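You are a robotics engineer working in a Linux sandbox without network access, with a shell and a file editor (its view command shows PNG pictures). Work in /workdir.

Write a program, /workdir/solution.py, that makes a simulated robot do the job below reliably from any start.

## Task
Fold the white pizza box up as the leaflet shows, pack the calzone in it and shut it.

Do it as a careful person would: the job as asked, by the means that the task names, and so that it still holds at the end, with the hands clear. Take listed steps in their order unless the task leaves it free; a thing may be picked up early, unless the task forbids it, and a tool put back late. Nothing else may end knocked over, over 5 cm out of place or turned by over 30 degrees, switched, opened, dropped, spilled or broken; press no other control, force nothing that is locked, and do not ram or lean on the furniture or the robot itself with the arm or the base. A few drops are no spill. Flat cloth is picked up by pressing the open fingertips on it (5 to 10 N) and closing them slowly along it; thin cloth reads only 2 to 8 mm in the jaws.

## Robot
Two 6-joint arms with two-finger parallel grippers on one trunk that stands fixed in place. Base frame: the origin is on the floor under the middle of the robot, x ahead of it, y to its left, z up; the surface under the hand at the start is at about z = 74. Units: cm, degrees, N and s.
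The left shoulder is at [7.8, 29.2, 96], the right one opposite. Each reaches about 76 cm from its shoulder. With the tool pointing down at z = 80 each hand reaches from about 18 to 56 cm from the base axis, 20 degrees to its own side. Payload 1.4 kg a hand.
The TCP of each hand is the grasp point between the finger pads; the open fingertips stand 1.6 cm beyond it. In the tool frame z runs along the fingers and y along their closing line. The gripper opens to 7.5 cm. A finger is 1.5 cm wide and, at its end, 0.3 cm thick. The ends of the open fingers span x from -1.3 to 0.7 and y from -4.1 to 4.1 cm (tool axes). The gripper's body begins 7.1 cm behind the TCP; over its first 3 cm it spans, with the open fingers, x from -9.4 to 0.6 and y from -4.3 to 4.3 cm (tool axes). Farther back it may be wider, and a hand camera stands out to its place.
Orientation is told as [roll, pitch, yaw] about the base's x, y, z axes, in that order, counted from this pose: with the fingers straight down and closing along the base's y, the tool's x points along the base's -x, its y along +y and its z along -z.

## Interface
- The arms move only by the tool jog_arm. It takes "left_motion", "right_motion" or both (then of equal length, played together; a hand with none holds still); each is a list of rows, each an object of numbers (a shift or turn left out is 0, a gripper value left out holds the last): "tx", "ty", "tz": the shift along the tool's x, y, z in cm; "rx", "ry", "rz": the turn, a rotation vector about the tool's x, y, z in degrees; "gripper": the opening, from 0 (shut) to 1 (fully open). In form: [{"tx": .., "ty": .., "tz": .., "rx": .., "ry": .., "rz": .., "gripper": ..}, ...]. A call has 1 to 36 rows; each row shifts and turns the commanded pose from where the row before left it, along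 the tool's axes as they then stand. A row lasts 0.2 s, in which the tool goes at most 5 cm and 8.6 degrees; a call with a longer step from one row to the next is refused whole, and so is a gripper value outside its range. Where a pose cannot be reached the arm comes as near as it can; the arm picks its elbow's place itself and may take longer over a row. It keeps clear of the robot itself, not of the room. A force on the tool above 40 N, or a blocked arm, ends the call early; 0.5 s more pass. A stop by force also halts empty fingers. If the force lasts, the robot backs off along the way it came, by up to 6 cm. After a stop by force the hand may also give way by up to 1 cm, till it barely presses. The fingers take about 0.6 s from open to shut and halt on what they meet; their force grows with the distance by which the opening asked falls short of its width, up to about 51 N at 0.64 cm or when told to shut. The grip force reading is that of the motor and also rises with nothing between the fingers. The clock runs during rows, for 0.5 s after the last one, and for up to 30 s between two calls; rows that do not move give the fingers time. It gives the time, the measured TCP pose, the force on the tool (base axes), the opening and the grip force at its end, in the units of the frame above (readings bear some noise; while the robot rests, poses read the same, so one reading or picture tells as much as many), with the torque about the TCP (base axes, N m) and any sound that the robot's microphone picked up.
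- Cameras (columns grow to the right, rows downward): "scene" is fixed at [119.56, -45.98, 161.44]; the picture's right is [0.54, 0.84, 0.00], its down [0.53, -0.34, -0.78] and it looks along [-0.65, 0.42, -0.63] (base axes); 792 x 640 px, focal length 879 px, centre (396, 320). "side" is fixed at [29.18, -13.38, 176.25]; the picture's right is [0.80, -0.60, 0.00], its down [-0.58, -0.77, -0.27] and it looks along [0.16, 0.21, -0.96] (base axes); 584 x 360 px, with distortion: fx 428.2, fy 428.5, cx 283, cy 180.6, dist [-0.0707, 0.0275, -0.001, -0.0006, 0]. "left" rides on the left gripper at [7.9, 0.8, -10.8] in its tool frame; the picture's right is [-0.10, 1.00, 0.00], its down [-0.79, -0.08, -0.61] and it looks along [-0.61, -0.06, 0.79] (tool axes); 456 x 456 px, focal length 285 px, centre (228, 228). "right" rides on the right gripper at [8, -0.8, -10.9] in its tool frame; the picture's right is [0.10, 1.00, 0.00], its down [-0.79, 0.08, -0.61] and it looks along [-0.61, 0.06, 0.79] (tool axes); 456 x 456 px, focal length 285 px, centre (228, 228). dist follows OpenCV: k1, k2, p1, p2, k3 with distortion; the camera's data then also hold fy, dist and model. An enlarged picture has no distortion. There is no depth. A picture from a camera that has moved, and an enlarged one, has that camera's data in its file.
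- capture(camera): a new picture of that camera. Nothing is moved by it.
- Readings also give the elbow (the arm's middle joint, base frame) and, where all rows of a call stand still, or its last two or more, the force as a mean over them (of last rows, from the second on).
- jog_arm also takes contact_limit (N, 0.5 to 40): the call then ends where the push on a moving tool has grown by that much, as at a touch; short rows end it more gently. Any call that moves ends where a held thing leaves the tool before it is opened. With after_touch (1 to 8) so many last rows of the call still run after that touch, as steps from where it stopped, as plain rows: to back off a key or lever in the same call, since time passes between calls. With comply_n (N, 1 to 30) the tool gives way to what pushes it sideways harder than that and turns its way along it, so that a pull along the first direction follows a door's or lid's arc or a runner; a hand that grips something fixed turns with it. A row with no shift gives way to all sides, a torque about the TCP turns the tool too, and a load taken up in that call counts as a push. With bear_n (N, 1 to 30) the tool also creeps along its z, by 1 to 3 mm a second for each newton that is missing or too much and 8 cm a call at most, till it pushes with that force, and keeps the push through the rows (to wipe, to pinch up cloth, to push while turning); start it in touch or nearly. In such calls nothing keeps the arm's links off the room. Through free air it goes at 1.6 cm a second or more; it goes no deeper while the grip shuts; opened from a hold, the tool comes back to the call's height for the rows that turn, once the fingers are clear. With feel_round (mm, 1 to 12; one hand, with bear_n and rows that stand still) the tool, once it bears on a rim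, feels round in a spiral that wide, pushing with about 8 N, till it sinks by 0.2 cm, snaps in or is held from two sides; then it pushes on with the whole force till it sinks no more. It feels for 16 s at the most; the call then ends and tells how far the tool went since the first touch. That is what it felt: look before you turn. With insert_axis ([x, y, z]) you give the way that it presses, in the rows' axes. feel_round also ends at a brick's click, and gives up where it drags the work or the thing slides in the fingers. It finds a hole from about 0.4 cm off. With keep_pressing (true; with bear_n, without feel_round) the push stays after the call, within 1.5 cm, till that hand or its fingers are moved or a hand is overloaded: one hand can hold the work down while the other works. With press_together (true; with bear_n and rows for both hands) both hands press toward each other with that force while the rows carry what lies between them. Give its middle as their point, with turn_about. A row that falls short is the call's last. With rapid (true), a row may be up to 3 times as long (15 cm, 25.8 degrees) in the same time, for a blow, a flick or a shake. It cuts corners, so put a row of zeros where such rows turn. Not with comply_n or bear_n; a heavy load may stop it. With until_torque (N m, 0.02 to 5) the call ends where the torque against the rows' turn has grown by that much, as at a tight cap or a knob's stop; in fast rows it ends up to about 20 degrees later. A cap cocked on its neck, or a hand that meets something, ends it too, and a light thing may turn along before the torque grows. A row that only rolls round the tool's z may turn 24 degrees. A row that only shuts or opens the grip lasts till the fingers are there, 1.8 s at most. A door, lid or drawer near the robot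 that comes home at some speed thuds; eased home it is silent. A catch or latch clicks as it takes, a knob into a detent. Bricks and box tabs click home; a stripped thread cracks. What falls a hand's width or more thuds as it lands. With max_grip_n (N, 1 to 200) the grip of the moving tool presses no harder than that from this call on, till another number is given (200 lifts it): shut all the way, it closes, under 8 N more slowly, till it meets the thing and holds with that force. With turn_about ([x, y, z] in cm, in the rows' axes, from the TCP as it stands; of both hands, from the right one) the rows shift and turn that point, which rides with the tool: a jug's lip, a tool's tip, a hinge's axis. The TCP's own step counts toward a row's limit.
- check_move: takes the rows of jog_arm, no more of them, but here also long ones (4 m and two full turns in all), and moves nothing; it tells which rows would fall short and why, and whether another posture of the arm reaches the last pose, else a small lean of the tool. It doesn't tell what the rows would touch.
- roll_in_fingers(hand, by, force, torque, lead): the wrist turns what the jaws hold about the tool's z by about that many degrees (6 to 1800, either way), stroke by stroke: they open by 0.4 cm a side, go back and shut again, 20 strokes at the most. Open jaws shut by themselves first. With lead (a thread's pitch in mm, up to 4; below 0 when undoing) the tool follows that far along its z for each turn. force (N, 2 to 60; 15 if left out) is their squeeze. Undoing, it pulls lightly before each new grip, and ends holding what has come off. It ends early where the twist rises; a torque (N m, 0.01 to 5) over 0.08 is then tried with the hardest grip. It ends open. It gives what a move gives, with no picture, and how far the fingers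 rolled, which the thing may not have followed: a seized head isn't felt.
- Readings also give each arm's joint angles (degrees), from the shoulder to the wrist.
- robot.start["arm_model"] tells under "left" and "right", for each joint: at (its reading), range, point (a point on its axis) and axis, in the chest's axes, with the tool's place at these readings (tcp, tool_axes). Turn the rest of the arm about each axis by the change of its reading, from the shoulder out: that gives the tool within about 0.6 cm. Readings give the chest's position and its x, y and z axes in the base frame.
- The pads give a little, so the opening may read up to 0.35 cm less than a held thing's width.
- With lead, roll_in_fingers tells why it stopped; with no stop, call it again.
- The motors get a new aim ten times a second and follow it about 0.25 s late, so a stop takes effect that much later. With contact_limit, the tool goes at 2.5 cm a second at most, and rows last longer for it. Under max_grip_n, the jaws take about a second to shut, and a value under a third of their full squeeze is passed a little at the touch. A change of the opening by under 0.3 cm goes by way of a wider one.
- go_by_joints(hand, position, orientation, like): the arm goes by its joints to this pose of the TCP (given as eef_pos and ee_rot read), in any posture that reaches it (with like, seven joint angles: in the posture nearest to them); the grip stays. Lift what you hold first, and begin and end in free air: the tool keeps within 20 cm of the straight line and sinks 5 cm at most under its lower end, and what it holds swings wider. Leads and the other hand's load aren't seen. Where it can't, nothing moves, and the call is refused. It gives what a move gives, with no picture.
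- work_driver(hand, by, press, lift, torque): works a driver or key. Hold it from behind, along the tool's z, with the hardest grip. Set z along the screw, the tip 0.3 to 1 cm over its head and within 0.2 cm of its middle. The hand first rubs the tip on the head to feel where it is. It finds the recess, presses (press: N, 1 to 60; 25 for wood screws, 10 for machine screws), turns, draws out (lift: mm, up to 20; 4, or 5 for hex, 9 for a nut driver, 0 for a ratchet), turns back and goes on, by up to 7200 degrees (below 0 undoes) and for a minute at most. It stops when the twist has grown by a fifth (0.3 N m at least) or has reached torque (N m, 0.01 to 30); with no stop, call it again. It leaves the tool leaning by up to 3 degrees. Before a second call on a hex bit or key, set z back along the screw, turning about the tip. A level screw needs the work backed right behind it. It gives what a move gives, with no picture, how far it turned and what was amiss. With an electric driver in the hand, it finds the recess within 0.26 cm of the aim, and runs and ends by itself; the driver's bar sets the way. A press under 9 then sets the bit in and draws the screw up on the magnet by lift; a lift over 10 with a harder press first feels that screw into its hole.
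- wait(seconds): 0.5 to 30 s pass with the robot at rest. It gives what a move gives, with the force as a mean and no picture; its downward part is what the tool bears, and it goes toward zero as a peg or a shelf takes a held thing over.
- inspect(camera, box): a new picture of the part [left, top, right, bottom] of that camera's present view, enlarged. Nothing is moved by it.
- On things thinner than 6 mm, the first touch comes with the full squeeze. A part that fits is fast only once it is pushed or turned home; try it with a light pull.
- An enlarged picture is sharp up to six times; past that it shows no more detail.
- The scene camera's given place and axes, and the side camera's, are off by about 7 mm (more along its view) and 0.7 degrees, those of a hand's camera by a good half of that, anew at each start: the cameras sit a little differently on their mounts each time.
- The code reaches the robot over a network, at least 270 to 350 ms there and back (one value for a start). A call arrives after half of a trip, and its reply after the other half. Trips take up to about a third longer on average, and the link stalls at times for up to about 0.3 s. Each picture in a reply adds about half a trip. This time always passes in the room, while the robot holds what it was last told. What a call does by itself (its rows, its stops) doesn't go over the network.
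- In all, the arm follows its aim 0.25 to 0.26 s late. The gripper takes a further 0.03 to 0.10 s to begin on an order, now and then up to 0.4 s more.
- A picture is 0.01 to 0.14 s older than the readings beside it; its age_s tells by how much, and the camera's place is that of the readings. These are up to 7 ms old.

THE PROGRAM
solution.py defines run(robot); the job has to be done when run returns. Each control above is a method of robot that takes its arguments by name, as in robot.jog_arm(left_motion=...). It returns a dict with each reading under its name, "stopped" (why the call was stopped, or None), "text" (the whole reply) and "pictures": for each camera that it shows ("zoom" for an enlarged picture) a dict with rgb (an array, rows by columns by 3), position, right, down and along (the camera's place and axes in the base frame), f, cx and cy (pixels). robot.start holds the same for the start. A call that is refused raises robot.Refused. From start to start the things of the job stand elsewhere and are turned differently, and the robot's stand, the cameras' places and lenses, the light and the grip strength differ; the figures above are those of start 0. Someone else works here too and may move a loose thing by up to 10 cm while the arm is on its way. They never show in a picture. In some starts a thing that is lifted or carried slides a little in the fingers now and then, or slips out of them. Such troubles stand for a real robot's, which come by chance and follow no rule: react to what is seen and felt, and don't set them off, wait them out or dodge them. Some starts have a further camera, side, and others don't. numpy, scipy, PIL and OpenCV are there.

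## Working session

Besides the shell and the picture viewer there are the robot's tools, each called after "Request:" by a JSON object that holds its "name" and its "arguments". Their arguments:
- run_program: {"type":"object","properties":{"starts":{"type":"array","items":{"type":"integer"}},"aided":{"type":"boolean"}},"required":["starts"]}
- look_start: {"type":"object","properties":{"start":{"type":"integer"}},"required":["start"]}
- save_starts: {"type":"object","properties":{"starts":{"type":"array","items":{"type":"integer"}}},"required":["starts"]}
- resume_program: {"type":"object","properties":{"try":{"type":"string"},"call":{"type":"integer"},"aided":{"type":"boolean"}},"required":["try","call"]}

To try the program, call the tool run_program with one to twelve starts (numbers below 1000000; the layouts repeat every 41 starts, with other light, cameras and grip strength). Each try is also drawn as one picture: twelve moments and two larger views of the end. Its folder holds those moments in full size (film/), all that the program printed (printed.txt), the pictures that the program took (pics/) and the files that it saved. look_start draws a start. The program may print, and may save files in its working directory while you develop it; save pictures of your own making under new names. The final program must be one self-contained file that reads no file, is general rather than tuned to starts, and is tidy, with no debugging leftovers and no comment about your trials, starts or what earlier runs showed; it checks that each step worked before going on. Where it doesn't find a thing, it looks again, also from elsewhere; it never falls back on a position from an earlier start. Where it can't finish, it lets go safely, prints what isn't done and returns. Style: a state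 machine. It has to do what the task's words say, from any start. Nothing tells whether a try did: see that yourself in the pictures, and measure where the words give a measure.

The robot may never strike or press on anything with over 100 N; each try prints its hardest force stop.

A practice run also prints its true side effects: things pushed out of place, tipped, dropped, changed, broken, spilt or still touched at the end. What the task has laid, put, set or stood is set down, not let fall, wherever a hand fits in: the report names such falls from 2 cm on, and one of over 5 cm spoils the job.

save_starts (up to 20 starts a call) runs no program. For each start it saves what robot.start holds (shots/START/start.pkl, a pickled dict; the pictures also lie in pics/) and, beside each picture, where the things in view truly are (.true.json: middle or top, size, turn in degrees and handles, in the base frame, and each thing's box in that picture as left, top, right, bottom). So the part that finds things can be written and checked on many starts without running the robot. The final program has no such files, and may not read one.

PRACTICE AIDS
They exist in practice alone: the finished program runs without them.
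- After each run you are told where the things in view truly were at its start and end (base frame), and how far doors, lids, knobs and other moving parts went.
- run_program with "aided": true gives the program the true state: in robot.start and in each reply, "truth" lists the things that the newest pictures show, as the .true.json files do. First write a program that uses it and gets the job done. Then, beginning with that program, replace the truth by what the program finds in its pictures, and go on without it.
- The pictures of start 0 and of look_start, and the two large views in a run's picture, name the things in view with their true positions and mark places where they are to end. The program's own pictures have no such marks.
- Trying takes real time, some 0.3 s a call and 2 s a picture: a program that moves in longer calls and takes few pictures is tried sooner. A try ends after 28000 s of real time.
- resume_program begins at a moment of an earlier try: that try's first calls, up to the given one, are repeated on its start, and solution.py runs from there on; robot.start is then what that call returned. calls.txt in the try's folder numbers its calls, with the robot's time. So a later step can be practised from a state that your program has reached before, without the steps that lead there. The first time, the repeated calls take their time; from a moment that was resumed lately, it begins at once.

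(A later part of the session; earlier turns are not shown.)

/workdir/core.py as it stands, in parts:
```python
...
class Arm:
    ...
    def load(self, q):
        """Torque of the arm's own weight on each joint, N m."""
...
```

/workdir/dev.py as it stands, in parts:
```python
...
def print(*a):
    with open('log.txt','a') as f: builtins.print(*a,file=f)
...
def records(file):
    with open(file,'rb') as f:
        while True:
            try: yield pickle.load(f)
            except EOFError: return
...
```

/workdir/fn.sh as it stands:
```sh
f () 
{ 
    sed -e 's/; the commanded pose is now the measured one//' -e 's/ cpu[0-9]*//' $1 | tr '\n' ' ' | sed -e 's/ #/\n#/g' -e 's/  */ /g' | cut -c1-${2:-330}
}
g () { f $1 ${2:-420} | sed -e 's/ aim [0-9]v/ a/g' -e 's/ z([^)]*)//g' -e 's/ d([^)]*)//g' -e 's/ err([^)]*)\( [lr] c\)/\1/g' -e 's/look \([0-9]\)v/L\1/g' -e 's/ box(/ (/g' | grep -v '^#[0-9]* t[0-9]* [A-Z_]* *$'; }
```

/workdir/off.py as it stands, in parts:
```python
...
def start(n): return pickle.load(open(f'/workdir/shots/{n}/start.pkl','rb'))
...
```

```bash
cd /workdir; cat src/k_job.py
```

```text
# ---------------------------------------------------------------- the job

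EARS = [f'{side} {end} ear' for end in ENDS for side in SIDES]
WINGS = [f'{side} lid wing' for side in SIDES]
SIDE_WALLS = [f'{side} side' for side in SIDES]
RAISED = {'front wall': 50, 'wall top': 6, 'inner wall': 32}
SPRUNG = {'front wall': 53, 'wall top': 30, 'inner wall': 65}
LATCHED = {'front wall': 90, 'wall top': 80, 'inner wall': 100, 'left side': 89, 'right side': 89,
           'left front ear': 90, 'right front ear': 90}
SHUT = {'back wall': 88, 'lid': 93, 'lid flap': 86, **dict.fromkeys(WINGS, 90)}
CREASED = 18
SOFT_GRIP = 5
# What each state is to bring about, and how often it may be entered.
STATES = {
    'survey': ('finding the blank, the leaflet and the board', 3),
    'calibrate': ('measuring the arms against the blank', 3),
    'crease_front': ('creasing the inner wall', 9),
    'raise_sides': ('raising the side walls', 20),
    'fold_ears': ('folding the ears in', 16),
    'square_sides': ('setting the side walls upright', 8),
    'raise_front': ('raising the front wall', 8),
    'roll_front': ('rolling the inner wall in and latching it', 9),
    'fold_flap': ('folding the flap of the lid', 10),
    'fold_wings': ('folding the wings of the lid', 22),
    'raise_lid': ('raising the back wall and the lid', 7),
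    'pack': ('packing the calzone', 9),
    'shut_lid': ('shutting the lid', 7),
    'finish': ('clearing the hands', 3),
    'recover': ('getting clear and finding the box again', 25)}


class Job(Worker):
    """The state machine. Each state takes one step, looks at the outcome and names the state that follows."""

    def __init__(self, robot):
        super().__init__(robot)
        self.views, self.strokes, self.interrupted = [], Counter(), 'survey'

    def run(self, state='survey'):
        visits = Counter()
        while state:
            visits[state] += 1
            if visits[state] > STATES[state][1]:
                return self.give_up(self.interrupted if state == 'recover' else state)
            try:
                following = getattr(self, state)()
            except (Trouble, self.hands.robot.Refused) as trouble:
                print(f'Trouble while {STATES[state][0]}: {trouble}')
                self.interrupted = self.interrupted if state == 'recover' else state
                self.whim += 0.7
                following = 'recover'
            if 'recover' not in (state, following):
                self.whim = 0.0
            state = following
        print('The box is folded, the calzone is in it and the lid is shut.')

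    def give_up(self, state):
        with suppress(Trouble, self.hands.robot.Refused):
            self.let_go()
        left = list(STATES)[list(STATES).index(state):-2] or [state]
        print('Not done: ' + '; '.join(STATES[name][0] for name in left) + '.')

    def recover(self):
        self.let_go()
        if self.edge:
            self.look(self.box)
        return self.interrupted

    def survey(self):
        """Find the blank and what stands round it, from more lookouts if the first are not enough."""
        views = []
        for k, posture in enumerate(LOOKOUTS):
            views += self.lookout(posture)
            if k in (0, 3):
                views += [self.eyes.take(camera) for camera in self.eyes.fixed]
            self.box = self.eyes.find_blank(views) if k else None
            if self.box and self.find_things(views):
                self.views = views
                return 'calibrate'
        raise Trouble('they are not all to be seen')

    def find_things(self, views):
        views = [view.without(map(self.box.outline, NAMES)) for view in views]
        self.leaflet, self.board = find_leaflet(views), find_board(views)
        return self.leaflet is not None and self.board is not None

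    def calibrate(self):
        """Each hand looks at the blank from many sides, which tells how its arm and its camera err."""
        views, targets = self.views, self.box.at(np.array([0, -9, 9, 0, 0]), np.array([0, 0, 0, -12, 18]))
        points = edges_of(self.box, self.box.middle + Z * 99).points
        for hand in HANDS:
            plans = [plan for plan in self.outlooks(hand, targets, (24, 32), 300) if self.in_sight(plan, points).sum() > 70]
            for plan in tour(plans, self.hands.joints(hand), 8):
                with suppress(Trouble):
                    self.approach(plan)
                    views.append(self.eyes.take(hand, self.screens))
                    self.box = self.eyes.align(views, views[-1:], self.box)
                    for each in HANDS:
                        self.hands.settle(each)
        views = [view for view in views if self.eyes.shows(view, self.box)]
        if min(sum(view.camera == hand for view in views) for hand in HANDS) < 4 or not self.find_things(views):
            return 'survey'
        self.box = self.eyes.align(views, [], self.box)
        self.edge = find_edge([view.without(map(self.box.outline, NAMES), self.things) for view in views], self.box, self.leaflet[2] + 90)
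        self.views = []
        return 'crease_front' if self.edge else 'survey'

    def crease_front(self):
        """The inner wall's edge is bent up now, while a hand still has room to pinch it."""
        if sum(self.box.angles[name] for name in FRONT) > CREASED:
            return 'raise_sides'
        self.break_crease('inner wall')
        return 'crease_front'

    def wanting(self, names, angle, ease):
        """Those of these creases that are not folded far enough; each stroke on one lowers the demand."""
        return [name for name in names if self.box.angles[name] < angle - ease * min(self.strokes[name], 3)]

    def raise_sides(self):
        for name in self.wanting(SIDE_WALLS, 86, 4)[:1]:
            if self.box.angles[name] < CREASED:
                self.break_crease(name)
            else:
                self.sweep(partial(side_sweep, name=name, top=158 + 4 * min(self.strokes[name], 2)), name, 25, 89)
                self.strokes[name] += 1
            return 'raise_sides'
        return 'fold_ears'

    def fold_ears(self):
        names, hands = self.wanting(EARS, 88, 3), self.hands
        if not names:
            return 'square_sides'
        name = min(names, key=lambda name: self.choose(ear_sweep(self.box, name))[0])
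        hand, path, _ = self.begin(partial(ear_sweep, name=name))
        self.come_down(hand, path)
        hands.move(hand, path[2:4], 1.0)
        hands.track({hand: path[4:-2]}, 4)
        hands.wait(15)
        hands.move(hand, path[-2:], 1.5)
        hands.settle(hand)
        self.strokes[name] += 1
        self.look(self.box.folded({name: 92}), [PANELS[name].parent, name])
        return 'fold_ears'

    def square_sides(self):
        """A side wall that leans out holds its ear too high for the inner wall to roll over it."""
        for name in SIDE_WALLS:
            if self.box.angles[name] < 84 - 6 * self.strokes['upright', name]:
                hand, path, _ = self.begin(partial(uprighting, name=name))
                self.hold_wall(hand, path)
                self.strokes['upright', name] += 1
                self.look(self.box.folded({name: 87}), [name])
                return 'square_sides'
        return 'raise_front'

    def raise_front(self):
        hands = self.hands
        if self.box.angles['front wall'] > 35:
            return 'roll_front'
        hand, path, _ = self.begin(front_raise, lambda box: front_roll(box.folded(RAISED)))
        self.come_down(hand, path)
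        hands.move(hand, path[2:5], 1.0)
        hands.track({hand: path[5:]})
        hands.wait(10)
        end = path[-1]._replace(force=NO_FORCE)
        hands.move(hand, [end._replace(tip=end.tip + Z * up - self.box.v * out) for up, out in ((1.5, 1), (3, 4), (3, 8))], 1.5)
        hands.settle(hand)
        self.look(self.box.folded(RAISED), ['front wall'])
        return 'raise_front'

    def roll_front(self):
        """Roll the inner wall in, squeeze the double wall flat, and press on its top until the tabs click home."""
        hands = self.hands
        if self.box.angles['front wall'] > 82 and bend_of(self.box) > 165:
            return 'fold_flap'
        hand, path, _ = self.begin(front_roll)
        wall, clicks = path[-1], hands.clicks
        self.come_down(hand, path)
        hands.move(hand, path[2:4], 1.0)
        hands.track({hand: path[4:6]}, 6)
        hands.track({hand: path[6:-2]}, 8, free=self.box.v, max_grip_n=25)
        for lean, down in ((0, 20), (-10, 22), (-18, 25), (0, 28)):
            if hands.opening(hand) > 3.2 or hands.clicks >= clicks + 2:
                break
            grip = wall._replace(axes=turn(self.box.u, lean) @ wall.axes, force=NO_FORCE)
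            hands.move(hand, [shut_jaws(grip, hands.opening(hand) + 0.4)] * 4 * bool(lean) + [grip] * 7, max_grip_n=FULL_GRIP)
            if hands.opening(hand) < 1.25:
                pressing = wall._replace(force=-Z * down, spot=HEEL)
                hands.move(hand, [pressing] * 6, max_grip_n=4)
                hands.move(hand, [shut_jaws(pressing, 1.3)] * 6)
        loose = wall._replace(gap=hands.opening(hand) + 2, force=NO_FORCE, tip=wall.tip + Z)
        hands.move(hand, [loose] * 4 + [loose._replace(tip=wall.tip + Z * HOVER)], max_grip_n=FULL_GRIP)
        hands.settle(hand)
        self.look(self.box.folded(LATCHED if hands.clicks > clicks else SPRUNG), ['front wall'])
        return 'roll_front' if bend_of(self.box) > 165 else 'square_sides'

    def fold_flap(self):
        """The flap is folded only part of the way, as its spring is what holds the lid shut."""
        if self.box.angles['lid flap'] < CREASED:
            self.break_crease('lid flap')
        elif self.wanting(['lid flap'], 52, 4):
            self.sweep(partial(lid_sweep, name='lid flap', top=110 + 10 * min(self.strokes['lid flap'], 2)), 'lid flap', 3, 62)
            self.strokes['lid flap'] += 1
        else:
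            return 'fold_wings'
        return 'fold_flap'

    def fold_wings(self):
        names = self.wanting(WINGS, 86, 2)
        if not names:
            return 'raise_lid'
        name = max(names, key=self.box.angles.get)
        if self.box.angles[name] < CREASED:
            self.break_crease(name)
        else:
            self.sweep(partial(lid_sweep, name=name, top=150 + 6 * min(self.strokes[name], 2)), name, 10 + 10 * min(self.strokes[name], 2), 89)
            self.strokes[name] += 1
        return 'fold_wings'

    def raise_lid(self):
        hands = self.hands
        if slope_of(self.box) > 8:
            return 'pack'
        hand, path, _ = self.begin(hoist)
        hands.move(hand, path[1:2], 2)
        hands.move(hand, path[2:3] * 5, max_grip_n=12)
        hands.move(hand, [pose._replace(force=Z * 2) for pose in path[3:-2]], 1.5)
        hands.wait(8)
        hands.move(hand, path[-4:-6:-1], 1.5)
        loose = shut_jaws(path[-5], 2.5)
        hands.move(hand, [loose] * 4 + [loose._replace(tip=loose.tip + Z * 8)], max_grip_n=FULL_GRIP)
        hands.settle(hand)
        self.look(self.box.folded({'back wall': 14}), ['back wall'])
        return 'raise_lid'

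    def see_calzone(self, views, near, span):
        """Where the calzone lies, on the board, on the table or in the box; None if these views do not show it."""
        place = find_calzone(views, near, span)
        if place is None:
            return None
        foot = np.r_[place[:2], TABLE]
        in_box = np.abs((foot - self.box.middle) @ self.box.axes).max() < 8
        return Lie(foot + Z * (CARD if in_box else BOARD * (block_gap(foot, board_blocks(self.board)[:1]) < 0)), place[2])

    def locate_calzone(self):
        """Find the calzone with the fixed cameras or from the lookouts, then from close above."""
        views = [self.eyes.take(camera) for camera in (*self.eyes.fixed, *HANDS)]
        calzone = self.see_calzone(views, (self.board + self.box.middle) / 2, 32)
        if calzone is None:
            for hand in HANDS:
                self.travel(hand, mirrored(LOOKOUTS[2], hand), JAWS)
            views = [self.eyes.take(camera) for camera in (*self.eyes.fixed, *HANDS)]
            calzone = self.see_calzone(views, (self.board + self.box.middle) / 2, 32)
        if calzone is None:
            raise Trouble('the calzone is not to be seen')
        board = find_board(views, self.board, 14)
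        self.board = self.board if board is None else board
        return self.see_calzone(views, calzone.foot, 2) or calzone

    def pack_plans(self, calzone, box):
        """The cost of packing the calzone in a box, and the best plans to pick it up and to put it down."""
        best = (np.inf, None, None)
        for arm in self.arms.values():
            for pick in feasible(arm, pick_ways(calzone), leaflet_blocks(self.leaflet), box.blocks(), most=6):
                for put in feasible(arm, put_ways(box, pick.path[2], calzone), leaflet_blocks(self.leaflet), box.blocks(), most=1):
                    best = min(best, (pick.cost / 3 + put.cost, pick, put), key=lambda plans: plans[0])
        return best

    def pack(self):
        hands = self.hands
        calzone = self.locate_calzone()
        if np.abs((calzone.foot - self.box.middle) @ self.box.axes).max() < 4.5:
            self.contents = [Block(calzone.foot + Z * 1.5, turn(Z, calzone.yaw), np.array([6.2, 2.8, 1.5]))]
            return 'shut_lid'
        self.arrange(lambda box, _: self.pack_plans(calzone, box)[0])
        _, pick, put = self.pack_plans(calzone, self.box)
        if pick is None:
            raise Trouble('no arm reaches both the calzone and the box')
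        hand = pick.hand
        self.make_way(pick)
        self.make_way(put)
        self.approach(pick)
        seen = self.see_calzone([self.eyes.take(hand)], calzone.foot, 3)
        if seen is None or np.linalg.norm(seen.foot - calzone.foot) > 2.5 or abs(wrap(seen.yaw - calzone.yaw, 180)) > 20:
            return 'pack'
        calzone = Lie(seen.foot, calzone.yaw + wrap(seen.yaw - calzone.yaw, 180))
        path = nearest_path(pick_ways(calzone), pick.path[1], 0)
        self.come_down(hand, path)
        hands.track({hand: path[2:3]}, 4)
        hands.move(hand, [shut_jaws(hands.goal[hand])] * 9, max_grip_n=SOFT_GRIP)
        hands.move(hand, [shut_jaws(path[3])], 1.5, max_grip_n=SOFT_GRIP)
        if hands.opening(hand) > 2:
            self.travel(hand, put.q[0], 0, SOFT_GRIP)
        if hands.opening(hand) > 2:
            path = nearest_path(put_ways(self.box, path[2], calzone), put.path[1], 0)
            hands.move(hand, [shut_jaws(pose) for pose in path[1:3]], 1.5, max_grip_n=SOFT_GRIP)
            hands.move(hand, path[3:4] * 4 + path[4:], 2)
        hands.settle(hand)
        return 'pack'

    def shut_lid(self):
        """One hand brings the lid over from behind while the other tucks its flap in behind the front wall."""
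        hands = self.hands
        if slope_of(self.box) > 175:
            return 'finish'
        hand, path, tuck = self.begin(shut)
        tuck, other = tuck[4:], OTHER[hand]
        self.come_down(hand, path)
        hands.move(hand, path[2:4], 1.0)
        hands.track({hand: path[4:-len(tuck)]}, 3)
        for k, (pushing, tucking) in enumerate(zip(path[-len(tuck):], tuck)):
            if k < 8:
                hands.track({hand: [pushing], other: [tucking]}, 3)
            else:
                hands.play({hand: [pushing] * 2, other: [tucking] * 2}, 1.5)
        self.pin = None
        for each in HANDS:
            hands.settle(each)
        hands.wait(10)
        self.contents = []
        self.look(self.box.folded(SHUT), ['lid'])
        return 'shut_lid'

    def finish(self):
        for hand in HANDS:
            self.travel(hand, mirrored(PARKING[1], hand), 0)
        self.look(self.box, ['lid'])
        return None if slope_of(self.box) > 175 else 'shut_lid'


def tour(plans, start, count):
    """Some of the plans, with postures as unlike as can be, in an order that keeps the ways between them short."""
    postures, chosen = np.array([start] + [plan.q[0] for plan in plans]), [0]
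    apart = np.linalg.norm((postures[:, None] - postures) * [1.5, 1.5, 1.5, 1, 1, 0.5], axis=-1)
    for _ in range(min(count, len(plans))):
        chosen.append(apart[chosen].min(0).argmax())
    order = [chosen.pop(0)]
    while chosen:
        order.append(chosen.pop(apart[order[-1], chosen].argmin()))
    return [plans[k - 1] for k in order[1:]]


def run(robot):
    Job(robot).run()
```

```bash
cd /workdir; cat src/g_folds.py
```

```text
# ---------------------------------------------------------------- strokes on the card

HEEL_TILT = 26


def ray(out, fold, degrees):
    """The way that a panel points from its crease when it is folded so far."""
    degrees = np.asarray(degrees, float)[..., None]
    return out * cos(degrees) + fold * sin(degrees)


def pinch_ways(box, name, places=(0, -3, 3)):
    """One fingertip presses on the card while the other pinches a flat panel's edge up, which breaks its crease."""
    hinge, out, _ = box.crease(name)
    along = np.cross(out, Z)
    rolls = np.array([-3, -3, -3, -3, 0, 15, 30, 45, 45, 45, 0])
    rises = np.array([HOVER, 2, 0, 0, 0, 0, 0, 0, 0.5, 2.5, HOVER])
    forces = -Z * np.array([0, 0, 0, 18, 18, 18, 18, 18, 0, 0, 0])[:, None]
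    tips, axes, cost = [], [], []
    for place, tilt, flip in itertools.product(places, range(-40, 41, 10), (1, -1)):
        upright = tool(leaning(along, tilt), out * flip)
        middle = hinge + along * place + out * (width(name) + 0.6 - JAWS / 2) + Z * 0.75 * abs(sin(tilt))
        inner = middle - out * JAWS / 2 + Z * CARD / 2
        rolled = turn(along, np.maximum(rolls, 0) * (rises < HOVER))
        tips.append(inner + apply(rolled, middle - inner) + Z * rises[:, None] + out * np.r_[[0] * 9, 1, 2][:, None])
        axes.append(turn(along, rolls) @ upright)
        cost.append((tilt / 25) ** 2 + (place / 5) ** 2)
    return Ways(np.array(tips), np.array(axes), np.full(len(rolls), JAWS), forces, np.array(cost))


def sweep_ways(box, name, top, push, places=(0, -3, 3)):
    """Shut fingers take the raised edge of a panel up on their flank, and then over its crease with their tip."""
    hinge, out, _ = box.crease(name)
    edge, begin = width(name), box.angles[name]
    axes = attitudes((15, 25, 35, 45, 55))
    wedge = overhang(axes, -out)
    axes, wedge = axes[wedge > 0], wedge[wedge > 0]
    angles = np.r_[[begin] * 4, np.arange(begin, top - 8, 13), top]
    rays, normals = ray(out, Z, angles), ray(out, Z, angles + 90)
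    flank = np.maximum(angles, 90 - wedge[:, None])
    facing = ray(out, Z, flank + 90)
    lap = np.clip(edge * sin(begin) - 0.45 - bulge(axes, -Z), 0.3, 1.2)[:, None] + 0 * angles
    tips = hinge + rays * edge - ray(out, Z, flank) * lap[..., None] - normals * CARD / 2
    tips = tips - facing * bulge(axes[:, None], facing)[..., None]
    tips[:, :4] += out * np.array([1.8, 1.8, 1.3, 0.3])[:, None] + Z * np.array([HOVER - 1, 2, 0, 0])[:, None]
    forces = normals * np.interp(angles, (begin, begin + 20), (1, push))[:, None]
    forces = (forces - rays * np.interp(angles, (35, 80), (2.0, 0))[:, None]) * (np.arange(len(angles)) > 3)[:, None]
    tips = tips + (np.cross(out, Z) * np.array(places)[:, None])[:, None, None]
    cost = ((wedge - 10) / 15) ** 2 + (lean_of(axes) / 45) ** 2 + (np.array(places)[:, None] / 5) ** 2
    return Ways(tips.reshape(-1, len(forces), 3), np.tile(axes, (len(places), 1, 1))[:, None], np.zeros(len(forces)),
                forces, cost.ravel())


def ear_ways(box, name, top=158, push=2.0):
    """A fingertip takes an ear round low down, where its push does not tip the side wall over."""
    hinge, out, fold = box.crease(name)
    up = np.cross(out, fold) * np.sign(np.cross(out, fold)[2])
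    angles = np.r_[[min(box.angles[name], 60)] * 3, np.linspace(min(box.angles[name], 60), top, 11), top, top]
    backs = np.r_[2.2, 2.2, 1.6, [0] * 11, 1.5, 2.5]
    normals, rays = ray(out, fold, angles + 90), ray(out, fold, angles)
    contact = hinge + rays * 4.4 + up * 1.5
    contact[:, 2] = TABLE + np.maximum(contact[:, 2] - TABLE - 0.3, 1.2) + np.r_[HOVER, 2.5, [0] * 12, 0.5, HOVER - 1]
    base = attitudes((0, 15, 30, 45), 8, 12)[:, None]
    wanted = np.interp(angles, (60, 100, 130), (-18, -12, 0))
    tilt = np.zeros((len(base), len(angles)))
    spindles = np.cross(-up, normals)
    for _ in range(4):
        axes = Rotation.from_rotvec(np.radians(tilt)[..., None].reshape(-1, 1) * np.tile(spindles, (len(base), 1)))
        axes = axes.as_matrix().reshape(tilt.shape + (3, 3)) @ base
        tilt = np.maximum(tilt + wanted - overhang(axes, normals), 0)
    behind = CARD / 2 + backs + bulge(axes, normals) + 3.8 * np.tan(np.radians(np.maximum(-overhang(axes, normals), 0)))
    tips = contact - normals * behind[..., None] + Z * bulge(axes, -Z)[..., None]
    forces = normals * push * (backs == 0)[:, None]
    cost = (lean_of(axes).max(1) / 40) ** 2 + (tilt.max(1) / 40) ** 2
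    cost += (np.minimum(overhang(axes, normals), 0) ** 2).mean(1) / 12 ** 2
    return Ways(tips, axes, np.zeros(len(angles)), forces, cost)


def inner_edge(box, wall, top, inner):
    """The middle of the inner wall's edge, with the three front creases folded so far."""
    axes, shift = box.folded({'front wall': wall, 'wall top': top, 'inner wall': inner}).frame('inner wall')
    return shift + axes @ [0, -20.37, -CARD / 2]


def bend_of(box):
    return box.angles['wall top'] + box.angles['inner wall']


def raise_ways(box, places=(0, -3, 3)):
    """Shut fingers wedge in deep under the inner wall and lift the front wall by it."""
    wall, top, inner = (box.angles[name] for name in FRONT)
    stages = [(wall, top, inner)] * 4 + [(wall, top + 5, max(inner + 5, 39 - top))]
    stages += [(angle, top + 10, max(inner + 10, np.interp(angle, (0, 22), (34, 50)) - top))
               for angle in (6, 13, 22, 35, 50, 65, 80, 92) if angle > wall + 3]
    walls, slopes = np.array(stages)[:, 0], np.sum(stages, 1)
    axes = attitudes((15, 25, 35, 45, 55))
    wedge = overhang(axes, box.v)
    axes, wedge = axes[wedge > 8], wedge[wedge > 8]
    flank = np.maximum(slopes, 90 - wedge[:, None])
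    facing = ray(-box.v, Z, flank + 90)
    edges = np.array([inner_edge(box, *stage) for stage in stages])
    lap = (edges[:, 2] - TABLE - 0.5 - bulge(axes, -Z)[:, None]) / sin(np.minimum(flank, 90))
    tips = edges - ray(-box.v, Z, flank) * np.minimum(lap, 4.0)[..., None]
    tips -= facing * bulge(axes[:, None], facing)[..., None]
    tips[:, :4] += -box.v * np.array([1.8, 1.8, 1.3, 0.3])[:, None] + Z * np.array([HOVER, 2, 0, 0])[:, None]
    forces = ray(-box.v, Z, walls + 110) * np.interp(walls, (0, 13), (2, 4.5))[:, None]
    forces[:5] = 0
    tips = tips + (box.u * np.array(places)[:, None])[:, None, None]
    cost = ((wedge - 22) / 15) ** 2 + (lean_of(axes) / 45) ** 2 + (np.array(places)[:, None] / 5) ** 2
    return Ways(tips.reshape(-1, len(forces), 3), np.tile(axes, (len(places), 1, 1))[:, None], np.zeros(len(forces)),
                forces, cost.ravel())


def roll_ways(box):
    """One finger rolls the inner wall over the ears and down; then the other closes in on the front wall.

    The hand works near one end of the wall and is tilted, so that its heel comes down on the other end at last.
    """
    flank = max(box.angles['front wall'] + bend_of(box), 80)
    touch = inner_edge(box, *(box.angles[name] for name in FRONT)) - ray(-box.v, Z, flank) * 2.3
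    clear = touch - ray(-box.v, Z, flank + 90) * 2.2
    # The leading fingertip's v and height, the lean of the tool, the opening, and the push inward and downward.
    vs, heights, leans, gaps, inward, downward = np.array([
        (-9.0, 7.8, 26, 4.1, 1.5, 0), (-7.0, 7.6, 26, 4.1, 2, 0), (-5.6, 6.6, 24, 4.1, 3, 1), (-5.6, 5.3, 18, 4.0, 3, 3),
        (-6.0, 4.2, 10, 3.4, 3, 3), (-6.8, 3.2, 4, 2.5, 3, 3), (-7.7, 2.5, 0, 1.5, 3, 3), (-8.3, 2.2, 0, 0, 2, 2),
        (-8.7, 2.0, 0, 0, 0, 10)]).T
    leads = np.concatenate([[clear + Z * 5, clear + Z * 2, clear, touch], box.at(0, vs, heights)])
    leans, gaps = np.r_[[leans[0]] * 4, leans], np.r_[[gaps[0]] * 4, gaps]
    closing = ray(box.v, Z, leans)
    forces = np.concatenate([np.zeros((4, 3)), box.v * inward[:, None] - Z * downward[:, None]])
    tips = leads - closing * gaps[:, None] / 2
    return Ways(np.array([tips + box.u * 5 * s for s in (1, -1)]),
                np.array([tool(leaning(box.v, leans), -closing * s) @ turn(Y, HEEL_TILT) for s in (1, -1)]),
                gaps, forces, np.zeros(2))


def spots_on(box, us, vs, best, more=()):
    us, vs = np.array(list(itertools.product(us, vs)) + list(more)).T
    return pin_ways(box.at(us, vs, CARD), (np.hypot(us - best[0], vs - best[1]) / 8) ** 2)


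def middle_of(box):
    return box.at(np.array([-5, 5]), 0)


def pinch(box, name):
    hinge, out, _ = box.crease(name)
    return Stroke(box, pinch_ways(box, name), None, carried_by(name), (), hinge + out * np.array([[-2], [width(name) + 1]]))


def side_sweep(box, name, top):
    s = PANELS[name].out[0]
    return Stroke(box, sweep_ways(box, name, top, 5), spots_on(box, [s, -s, -3 * s], [-5, 0, 5], (-2 * s, 0)),
                  carried_by(name), (), middle_of(box))


def ear_sweep(box, name):
    side = PANELS[name].parent
    s, e = PANELS[side].out[0], PANELS[name].out[1]
    pins = spots_on(box, [-4.5, 0, 4.5], [-5 * e, 0, 4 * e], (0, 0), [(-4 * s, 12 * e), (-4, -12 * e), (4, -12 * e)])
    return Stroke(box, ear_ways(box, name), pins, carried_by(side), (), middle_of(box))


def front_pins(box):
    return spots_on(box, [-4, 0, 4], [1, 3, 5], (0, 2))


def front_raise(box):
    touched = FRONT + ['left front ear', 'right front ear']
    return Stroke(box, raise_ways(box), front_pins(box), touched, (), middle_of(box))


def front_roll(box):
    touched = FRONT + ['left front ear', 'right front ear', 'left side', 'right side']
    borne = np.array([np.r_[middle_of(box), [box.at(-6 * s, -7)]] for s in (1, -1)])
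    return Stroke(box, roll_ways(box), front_pins(box), touched, (), borne)


def uprighting(box, name):
    return Stroke(box, carry_ways([box], name), None, carried_by(name), (), middle_of(box))


def lid_sweep(box, name, top):
    out = PANELS[name].out
    middle = PANELS[name].hinge - out * 9.5
    spots = [(middle + out * a + np.cross(out, Z) * b)[:2] for a in (-3, 0, 1.5) for b in (-4, 0, 4)]
    pins = spots_on(box, [], [], middle[:2], spots)
    return Stroke(box, sweep_ways(box, name, top, 5), pins, [name], (), box.at(*np.array([middle, PANELS[name].hinge]).T))


def lid_stages(box, slopes):
    """The box with its lid at these slopes: the back wall rises first, then the lid's own crease gives."""
    wall, lid = box.angles['back wall'], box.angles['lid']
    return [box.folded({'back wall': min(slope - lid, 90), 'lid': max(lid, slope - 90)})
            for slope in np.maximum(slopes, wall + lid)]


def slope_of(box):
    return box.angles['back wall'] + box.angles['lid']


def hoist_ways(box, top=58):
    """The jaws take a standing wing and lift the lid by it; the wing turns between the pads."""
    slopes = np.maximum(np.r_[0, 0, 0, np.linspace(0, top, 7)[1:], top, top], slope_of(box))
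    stages = lid_stages(box, slopes)
    gaps = np.r_[3, 3, [0] * 7, 2.5, 2.5]
    tips, axes, cost = [], [], []
    for side, far, first, last, flip in itertools.product(SIDES, (21.5, 24), range(-40, 21, 15), range(-20, 31, 10), (1, -1)):
        frames = [stage.frame(f'{side} lid wing') for stage in stages]
        poses = np.array([tool(leaning(box.v, lean), normal[:, 2] * flip) for lean, (normal, _) in
                          zip(np.interp(slopes, (0, top), (first, last)), frames)])
        way = np.array([shift + normal @ [10.2 * SIDES[side], far, 0] for normal, shift in frames])
        way[0] += Z * (HOVER - 1)
        way[-1] -= poses[-1][:, 2] * 4
        tips.append(way)
        axes.append(poses)
        cost.append((first / 35) ** 2 + (last / 60) ** 2)
    ways = Ways(np.array(tips), np.array(axes), gaps, np.zeros((len(slopes), 3)), np.array(cost))
    return clear_of(ways, [stage.blocks(['left lid wing', 'right lid wing']) for stage in stages], 0)


# The slope of the lid; v and height of the tucking fingertip; how far up its flank the flap's edge lies; its push.
TUCK = np.array([(154, -11.4, 6.9, 2, 0), (154, -10.0, 6.9, 3, 1), (154, -8.5, 6.9, 2, 2), (155, -7.3, 6.9, 1.5, 2),
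                 (159, -7.2, 6.8, 0.6, 2), (163, -7.1, 6.7, 0, 2), (166, -7.3, 6.6, 0, 2), (170, -7.6, 6.6, 0, 1.5),
                 (172, -10.5, 7.2, 0, 0), (176, -12, 8, 0, 0), (180, -13, 10, 0, 0), (180, -13, 12, 0, 0)])


def push_ways(box, places=(0, -3, 3)):
    """Shut fingers come from behind the lid and push it shut, with their flank on its edge and then with their tip."""
    begin = slope_of(box)
    slopes = np.r_[[begin] * 3, np.arange(begin, TUCK[0, 0] - 4, 10), TUCK[0, 0], TUCK[:, 0]]
    edges = np.array([shift + axes @ [0, 31.79, -CARD / 2] for axes, shift in
                      (stage.frame('lid') for stage in lid_stages(box, slopes))])
    axes = attitudes((15, 25, 35, 45, 55))
    wedge = overhang(axes, -box.v)
    axes, wedge = axes[wedge > 10], wedge[wedge > 10]
    flank = np.maximum(slopes, 90 - wedge[:, None])
    facing = ray(box.v, Z, flank + 90)
    tips = edges - ray(box.v, Z, flank) * np.minimum(edges[:, 2:] - TABLE - 1.2, 3.5) - facing * bulge(axes[:, None], facing)[..., None]
    tips[:, :3] += box.v * np.array([3.5, 3, 1.2])[:, None] + Z * np.array([8, 0, 0])[:, None]
    tips[:, -1] += Z * 7
    forces = ray(box.v, Z, slopes + 90) * np.r_[0, 0, 0, 0, [1.2] * (len(slopes) - 6), 6, 0][:, None]
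    tips = tips + (box.u * np.array(places)[:, None])[:, None, None]
    cost = ((wedge - 30) / 25) ** 2 + (lean_of(axes) / 45) ** 2 + (np.array(places)[:, None] / 4) ** 2
    return Ways(tips.reshape(-1, len(forces), 3), np.tile(axes, (len(places), 1, 1))[:, None], np.zeros(len(forces)),
                forces, cost.ravel())


def tuck_ways(box):
    """Shut fingertips back the front wall while the lid comes over; then their flank bends its flap in behind that wall."""
    _, vs, heights, laps, pushes = np.r_[[(0, -13.5, 10.5, 0, 0), (0, -12.3, 3.2, 0, 0), (0, -9.9, 3.2, 0, 0),
                                          (0, -9.4, 3.2, 0, 0)], TUCK].T
    axes = attitudes((15, 25, 35, 45, 55))
    wedge = overhang(axes, box.v)
    axes, wedge = axes[(wedge > 8) & (wedge < 32)], wedge[(wedge > 8) & (wedge < 32)]
    ahead = laps * np.tan(np.radians(wedge))[:, None] - bulge(axes, box.v)[:, None]
    return Ways(box.at(0, vs + ahead, heights), axes[:, None], np.zeros(len(vs)), box.v * pushes[:, None],
                ((wedge - 20) / 12) ** 2 + (lean_of(axes) / 45) ** 2)


def hoist(box):
    return Stroke(box, hoist_ways(box), spots_on(box, [-4, 0, 4], [-4, -1, 2], (0, -1)), carried_by('lid'), (),
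                  middle_of(box), lid_stages(box, [65])[0].blocks())


def shut(box):
    return Stroke(box, push_ways(box), tuck_ways(box), carried_by('lid'), (), middle_of(box),
                  box.blocks(FRONT))


BOARD = 1.2
# Where the calzone lies: the middle of its underside, and the bearing of its length.
Lie = namedtuple('Lie', 'foot yaw')


def pick_ways(calzone):
    """The jaws come down on both long sides of the calzone, and lift it."""
    choices = np.array(list(itertools.product((0, -1.5, 1.5), (0, -12, 12), range(-60, 61, 10), range(-24, 25, 6), (0, 180))))
    place, skew, tilt, lean, flip = choices.T
    axes = turn(Z, calzone.yaw + skew) @ turn(X, lean) @ turn(Y, tilt) @ turn(Z, flip) @ DOWN
    low = 0.35 + JAWS / 2 * np.abs(axes[:, 2, 1]) + 0.75 * np.abs(axes[:, 2, 0])
    tips = calzone.foot + level(calzone.yaw) * place[:, None] + Z * low[:, None] + axes[..., 2] * [0.8, 0.8, 0]
    back = unit(Z - axes[..., 2])
    tips = np.stack([tips + back * 7.5, tips + back * 3, tips, tips + back * 8], 1)
    cost = (place / 2) ** 2 + (skew / 14) ** 2 + (tilt / 45) ** 2 + (lean / 9) ** 2
    return Ways(tips, axes[:, None], np.full(4, JAWS), np.zeros((4, 3)), cost)


def put_ways(box, grip, calzone):
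    """The calzone, which lay there when it was gripped so, goes down on the base in any direction."""
    rolls = turn(Z, np.arange(0, 360, 10))
    spots = box.at(0, np.array([0, -1.2, 1.2]), CARD)
    tips = spots[:, None] + apply(rolls, grip.tip - calzone.foot)
    tips = tips[:, :, None] + Z * np.array([9.5, 2, 0, 0, 9.5])[:, None]
    axes = np.tile(rolls @ grip.axes, (len(spots), 1, 1))[:, None]
    return Ways(tips.reshape(-1, 5, 3), axes, np.array([5.5, 5.5, 5.5, JAWS, JAWS]), np.zeros((5, 3)),
                np.repeat([0, 0.5, 0.5], len(rolls)))
```

```bash
cd /workdir; . ./fn.sh; g runs/085_start123/log.txt 330 | head -14; echo; g runs/085_start128/log.txt 330 | head -12; echo; g runs/085_start142/log.txt 300 | tail -14
```

```text
#0 t0 SURVEY calibrate box (34.8 15.3 70.5) leaf [ 55.9 38. -54.39] board [ 58. -9.05 -76.88] edge None
#8 t7 CALIBRATE !! 19 ['left hand out of reach, approached as far as the arm can: row 26 (row 26: joint 4 at its end (1 is at the shoulder); short by 0.3 cm and 2.0 degrees)'] !! 20 ['left hand out of reach, approached as far as the arm can: row 1 (row 1: joint 4 at its end (1 is at the shoulder); short by 1.0 cm and 6.0 degrees
#38 t103 CREASE_FRONT goal (29.1 16.2 60.1) 0s slide !! 40 ['left hand out of reach, approached as far as the arm can: row 1 (row 1: joint 4 at its end (1 is at the shoulder); short by 1.2 cm and 7.0 degrees)'] Trouble while creasing the inner wall: the left hand was stopped: out of reach
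#40 t110 RECOVER L4 (35.2 16.1 71.3) 
#44 t110 CREASE_FRONT goal (29.2 13.1 59.3) 0s slide !! 45 ['left hand out of reach, approached as far as the arm can: row 1 (row 1: joint 4 at its end (1 is at the shoulder); short by 1.1 cm and 6.0 degrees)'] Trouble while creasing the inner wall: the left hand was stopped: out of reach
#45 t114 RECOVER L4 err(0.1 -0.0 -0.8) (35.2 16.1 71.2) 
#49 t114 CREASE_FRONT goal (26.2 10.1 53.2) 0s slide !! 50 ['left hand out of reach, approached as far as the arm can: row 1 (row 1: joint 4 at its end (1 is at the shoulder); short by 1.4 cm and 7.0 degrees)'] Trouble while creasing the inner wall: the left hand was stopped: out of reach
#50 t118 RECOVER L4 err(0.1 -0.0 -0.8) (35.2 16.1 71.2) 
#54 t118 CREASE_FRONT goal (26.2 10.1 53.2) 0s slide !! 55 ['left hand out of reach, approached as far as the arm can: row 1 (row 1: joint 4 at its end (1 is at the shoulder); short by 1.4 cm and 7.0 degrees)'] Trouble while creasing the inner wall: the left hand was stopped: out of reach
#55 t122 RECOVER L4 err(0.1 -0.0 -0.8) (35.2 16.2 71.2) 
#59 t122 CREASE_FRONT goal (23.2 16.2 47.2) 0s slide !! 60 ['left hand out of reach, approached as far as the arm can: row 1 (row 1: joint 4 at its end (1 is at the shoulder); short by 1.4 cm and 6.0 degrees)'] Trouble while creasing the inner wall: the left hand was stopped: out of reach
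#60 t126 RECOVER L4 err(0.1 0.0 -0.8) (35.2 16.2 71.2) 
#64 t126 CREASE_FRONT goal (26.2 13.2 41.2) 0s slide !! 65 ['left hand out of reach, approached as far as the arm can: row 1 (row 1: joint 4 at its end (1 is at the shoulder); short by 1.3 cm and 6.0 degrees)'] Trouble while creasing the inner wall: the left hand was stopped: out of reach STOPPED END t130 calls 65 pics 39 

#0 t0 SURVEY calibrate box (29.0 7.6 45.5) leaf [ 58.15 22.7 -42.52] board [ 65.65 -18.05 18.75] edge None
#8 t7 CALIBRATE !! 16 ["left hand out of reach, approached as far as the arm can: row 26 (row 26: the arm would meet the robot's body; short by 1.0 cm and 2.0 degrees)"] !! 17 ['left hand out of reach, approached as far as the arm can: row 17 (row 17: joint 4 at its end (1 is at the shoulder); short by 0.6 cm and 1.0 degrees)'] 
#36 t84 CREASE_FRONT a r c0.1 L4 (29.2 6.7 45.5) wt=4 iw=-1
#46 t109 CREASE_FRONT a r c0.1 L4 (28.7 7.1 45.4) iw=7
#56 t131 CREASE_FRONT a r c0.0 L4 (28.8 6.9 45.1) iw=17
#66 t153 RAISE_SIDES goal (34.8 6.9 57.1) 0s slide !! 68 ['left hand out of reach, approached as far as the arm can: row 1 (row 1: joint 4 at its end (1 is at the shoulder); short by 2.8 cm and 7.0 degrees)'] Trouble while raising the side walls: the left hand was stopped: out of reach
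#68 t160 RECOVER L4 (28.8 6.9 45.4) 
#72 t160 RAISE_SIDES goal (37.8 3.9 45.4) 0s slide !! 73 ['left hand out of reach, approached as far as the arm can: row 1 (row 1: joint 4 at its end (1 is at the shoulder); short by 2.9 cm and 7.0 degrees)'] Trouble while raising the side walls: the left hand was stopped: out of reach
#73 t164 RECOVER L4 (28.8 6.9 45.4) 
#77 t164 RAISE_SIDES goal (37.8 0.9 51.4) 0s slide !! 78 ['left hand out of reach, approached as far as the arm can: row 1 (row 1: joint 4 at its end (1 is at the shoulder); short by 2.7 cm and 7.0 degrees)'] Trouble while raising the side walls: the left hand was stopped: out of reach
#78 t168 RECOVER L4 Eiw+4 (28.8 6.9 45.4) 
#82 t168 RAISE_SIDES goal (37.8 3.9 51.4) 0s slide !! 83 ['left hand out of reach, approached as far as the arm can: row 1 (row 1: joint 4 at its end (1 is at the shoulder); short by 2.6 cm and 7.0 degrees)'] Trouble while raising the side walls: the left hand was stopped: out of reach

#137 t315 RAISE_SIDES goal (38.8 15.4 35.9) 0s carry a l c0.0 L4 err(-0.2 -0.1 -1.5) (38.8 15.1 34.4) a err(-0.4 -0.0 -0.4) Elfe+4 l c0.1 L4 err(-0.2 -0.1 -1.6) (39.2 15.3 34.6) rs=9
#156 t352 RAISE_SIDES a err(-0.5 -0.0 -0.5) Elfe+4 l c0.4 L4 err(-0.2 -0.2 -1.8) Elfe+4 (38.5 14.8 33.7) rs=21
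#166 t374 RAISE_SIDES goal (35.5 8.8 21.7) 0s carry a err(-0.2 -0.3 -0.7) Elfe+4 l c0.0 L4 err(-0.1 -0.2 -1.4) Elfe+5 (35.5 8.8 21.1) a r c0.7 a l c1.0 look 
#206 t458 FOLD_EARS a r c0.7 a l c0.9 L4 err(-0.1 -0.4 -1.6) (35.5 8.7 21.2) rs=78 rbe=94
#236 t514 FOLD_EARS a l c0.3 a r c1.5 L4 err(-0.1 -0.3 -1.5) (35.5 8.7 21.4) ls=81 lfe=94
#266 t570 FOLD_EARS goal (29.5 2.7 -2.6) 1s carry a l c0.0 L4 err(-0.0 -0.4 -1.8) (29.6 3.1 -3.1) rs=87 a err(0.3 -0.5 0.0) Eiw+4 l c1.1 a err(0.3 -0.3 -0.2) Eiw+4 r c1.1 look 4
#304 t645 FOLD_EARS goal (32.6 -9.0 -21.1) 1s carry a r c0.1 L4 err(0.2 -0.3 -2.0) Elfe-5 Ers-5 (31.9 -8.5 -21.3) rs=87 goal (37.9 -11.5 -9.3) 1s carry a err(1.0 -0.4 -0.5) Elfe-5 r c0.0 L4 er
#353 t738 SQUARE_SIDES a err(1.1 -0.2 -0.2) Elfe-5 BAD r c0.0 L4 err(0.4 -0.2 -1.2) Els+5 Elfe-6 (37.4 -11.8 -10.4) ls=90
#363 t758 RAISE_FRONT a err(0.8 -0.2 -0.6) Elfe-5 Ers-4 l c0.4 a err(1.3 0.2 -0.2) Elfe-5 Ers-4 BAD r c0.3 L4 err(0.3 -0.2 -1.5) Efw-10 Eiw+16 Elfe-4 Erbe+4 BAD (37.5 -11.5 -9.1) fw=51
#390 t810 ROLL_FRONT a err(1.1 -0.1 -0.0) Efw-10 Eiw+16 Elfe-4 BAD l c0.6 a err(0.2 -0.3 -1.6) Efw-10 Eiw+15 BAD r c0.2 !! 409 ['stopped in row 2 (right hand): the held thing left the tool'] !! 418 ['heard: click, click'] loo
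#429 t880 ROLL_FRONT a err(0.7 -0.0 0.0) Eiw-82 Ers-4 BAD l c0.5 a err(0.2 -0.4 -2.0) Eiw-82 Erfe-8 BAD r c0.1 !! 453 ['stopped in row 6 (right hand): the held thing left the tool'] L7 err(0.4 -0.1 -1.4) Efw-4 Eiw-68 El
#471 t962 ROLL_FRONT a err(0.8 -0.1 0.0) Efw-4 Eiw-69 Erfe-5 BAD l c0.5 a err(0.2 -0.3 -1.7) Eiw-57 Erfe-8 BAD r c0.1 L7 err(0.5 -0.2 -1.6) Eiw-70 Erfe-4 BAD (39.4 -10.4 -13.4) fw=90
#513 t1050 ROLL_FRONT a err(0.9 -0.2 -0.3) Eiw-70 Erfe-4 BAD l c0.5 a err(0.9 -0.2 -0.2) Eiw-70 Erfe-4 BAD r c0.1 !! 537 ['stopped in row 7 (right hand): the held thing left the tool'] L7 err(0.4 -0.1 -1.4) Efw-4 Eiw-66
#556 t1142 ROLL_FRONT a err(0.9 -0.1 -0.0) Efw-4 Eiw-66 BAD l c0.5 a err(0.9 -0.0 -0.2) Efw-4 Eiw-66 Elfe-4 BAD r c0.1 L7 err(0.3 -0.4 -1.8) Eiw-75 Elfe+15 BAD (39.4 -10.2 -13.6) fw=90 STOPPED END t1228 calls 594 pics
```

```bash
cd /workdir; ls runs/085_start123 | head -20; grep '!!' runs/085_start123/log.txt | head -12 | cut -c1-260; sed -n 17,24p runs/085_start123/calls.txt | cut -c1-400; python3 - <<'E'
from dev import *
for r in records('runs/085_start123/views.pkl'):
    for t in r['taken']:
        if t['camera']=='left': builtins.print(r['kind'],t['reply']['left_joint angles'])
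st=pickle.load(open('runs/085_start123/start.pkl','rb'))
builtins.print(st['arm_model']['left']['range'])
E
```

```text
calls.txt
film
film.png
log.txt
pics
printed.txt
solution.py
start.pkl
state.pkl
views.pkl
  !! 19 ['left hand out of reach, approached as far as the arm can: row 26 (row 26: joint 4 at its end (1 is at the shoulder); short by 0.3 cm and 2.0 degrees)']
  !! 20 ['left hand out of reach, approached as far as the arm can: row 1 (row 1: joint 4 at its end (1 is at the shoulder); short by 1.0 cm and 6.0 degrees)']
  !! 21 ['left hand out of reach, approached as far as the arm can: row 1 (row 1: joint 4 at its end (1 is at the shoulder); short by 1.1 cm and 6.0 degrees)']
  !! 40 ['left hand out of reach, approached as far as the arm can: row 1 (row 1: joint 4 at its end (1 is at the shoulder); short by 1.2 cm and 7.0 degrees)']
  !! 45 ['left hand out of reach, approached as far as the arm can: row 1 (row 1: joint 4 at its end (1 is at the shoulder); short by 1.1 cm and 6.0 degrees)']
  !! 50 ['left hand out of reach, approached as far as the arm can: row 1 (row 1: joint 4 at its end (1 is at the shoulder); short by 1.4 cm and 7.0 degrees)']
  !! 55 ['left hand out of reach, approached as far as the arm can: row 1 (row 1: joint 4 at its end (1 is at the shoulder); short by 1.4 cm and 7.0 degrees)']
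  !! 60 ['left hand out of reach, approached as far as the arm can: row 1 (row 1: joint 4 at its end (1 is at the shoulder); short by 1.4 cm and 6.0 degrees)']
  !! 65 ['left hand out of reach, approached as far as the arm can: row 1 (row 1: joint 4 at its end (1 is at the shoulder); short by 1.3 cm and 6.0 degrees)']
17 42.3 s jog_arm
18 42.7 s capture
19 49.5 s jog_arm
20 50.7 s jog_arm
21 51.8 s jog_arm
22 56.1 s jog_arm
23 56.5 s capture
24 60.0 s jog_arm
survey [0.2, -21.9, 0.0, 99.7, 85.1, 90.1, 0.3]
survey [39.6, -22.2, 0.0, 100.4, 84.9, 89.8, 0.2]
calibrate [-11.9, 16.5, 0.0, 112.5, 59.1, 53.4, -81.4]
calibrate [-55.1, 6.6, 0.0, 138.0, 69.7, 71.4, 52.1]
calibrate [1.5, -38.5, 0.0, 157.8, 27.8, 65.8, -45.6]
calibrate [62.6, -32.5, 0.0, 156.8, 31.5, 126.1, 108.8]
calibrate [78.1, -18.4, 0.0, 155.0, 30.8, 131.4, -81.0]
look [33.5, -69.6, 0.0, 112.4, 87.2, 141.9, -43.7]
look [32.5, -69.6, 0.0, 112.1, 87.4, 140.8, -44.8]
look [30.3, -69.6, 0.0, 112.1, 87.6, 139.2, -47.4]
look [28.8, -70.0, 0.0, 112.0, 87.6, 138.1, -49.6]
look [27.4, -70.0, 0.0, 112.0, 87.6, 137.2, -50.8]
[[-148.0, 173.0], [-88.0, 118.0], [0.0, 0.0], [2.0, 175.0], [-88.0, 88.0], [2.0, 178.0], [-118.0, 118.0]]
```

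```bash
cd /workdir; grep '!!' runs/085_start128/log.txt | head -8 | cut -c1-260; python3 - <<'E'
from dev import *
for r in records('runs/085_start128/views.pkl'):
    for t in r['taken']:
        if t['camera']=='left': builtins.print(r['kind'],t['reply']['left_joint angles'])
E
grep -h -o "out of reach[^]]*" runs/08*/log.txt runs/07*/log.txt | sed -e 's/[0-9.]* cm and.*//' -e 's/row [0-9]*//g' | sort | uniq -c
```

```text
  !! 16 ["left hand out of reach, approached as far as the arm can: row 26 (row 26: the arm would meet the robot's body; short by 1.0 cm and 2.0 degrees)"]
  !! 17 ['left hand out of reach, approached as far as the arm can: row 17 (row 17: joint 4 at its end (1 is at the shoulder); short by 0.6 cm and 1.0 degrees)']
  !! 18 ['left hand out of reach, approached as far as the arm can: row 1 (row 1: joint 4 at its end (1 is at the shoulder); short by 3.1 cm and 7.0 degrees)']
  !! 19 ['left hand out of reach, approached as far as the arm can: row 1 (row 1: joint 4 at its end (1 is at the shoulder); short by 3.1 cm and 7.0 degrees)']
  !! 20 ['left hand out of reach, approached as far as the arm can: row 1 (row 1: joint 4 at its end (1 is at the shoulder); short by 2.9 cm and 7.0 degrees)']
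  !! 68 ['left hand out of reach, approached as far as the arm can: row 1 (row 1: joint 4 at its end (1 is at the shoulder); short by 2.8 cm and 7.0 degrees)']
  !! 73 ['left hand out of reach, approached as far as the arm can: row 1 (row 1: joint 4 at its end (1 is at the shoulder); short by 2.9 cm and 7.0 degrees)']
  !! 78 ['left hand out of reach, approached as far as the arm can: row 1 (row 1: joint 4 at its end (1 is at the shoulder); short by 2.7 cm and 7.0 degrees)']
survey [0.0, -22.2, 0.0, 100.4, 84.6, 90.2, 0.1]
survey [39.9, -21.8, 0.0, 99.7, 85.2, 89.4, -0.1]
calibrate [37.6, 41.8, 0.0, 80.7, 79.3, 92.2, 97.0]
calibrate [73.6, 40.9, 0.0, 83.6, 75.8, 94.7, -106.4]
calibrate [75.8, -14.3, 0.0, 153.3, 30.2, 126.8, -86.8]
look [101.8, -57.6, 0.0, 94.3, 87.6, 111.9, 35.3]
look [101.8, -57.6, 0.0, 94.3, 87.6, 111.9, 35.3]
look [101.8, -57.6, 0.0, 94.3, 87.6, 111.9, 35.3]
look [98.9, -57.6, 0.0, 94.4, 87.4, 109.8, 33.5]
look [98.4, -57.7, 0.0, 94.4, 87.3, 109.3, 33.2]
look [97.8, -57.7, 0.0, 94.4, 87.5, 108.9, 33.1]
look [96.0, -57.7, 0.0, 94.5, 87.4, 107.6, 31.8]
look [93.8, -57.7, 0.0, 94.5, 87.3, 106.2, 31.1]
     16 out of reach
     19 out of reach, approached as far as the arm can:  (: joint 4 at its end (1 is at the shoulder); short by 
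      1 out of reach, approached as far as the arm can:  (: the arm can't take that pose from this posture; short by 
      4 out of reach, approached as far as the arm can:  (: the arm would meet the other arm; short by 
     12 out of reach, approached as far as the arm can:  (: the arm would meet the robot's body; short by 
```

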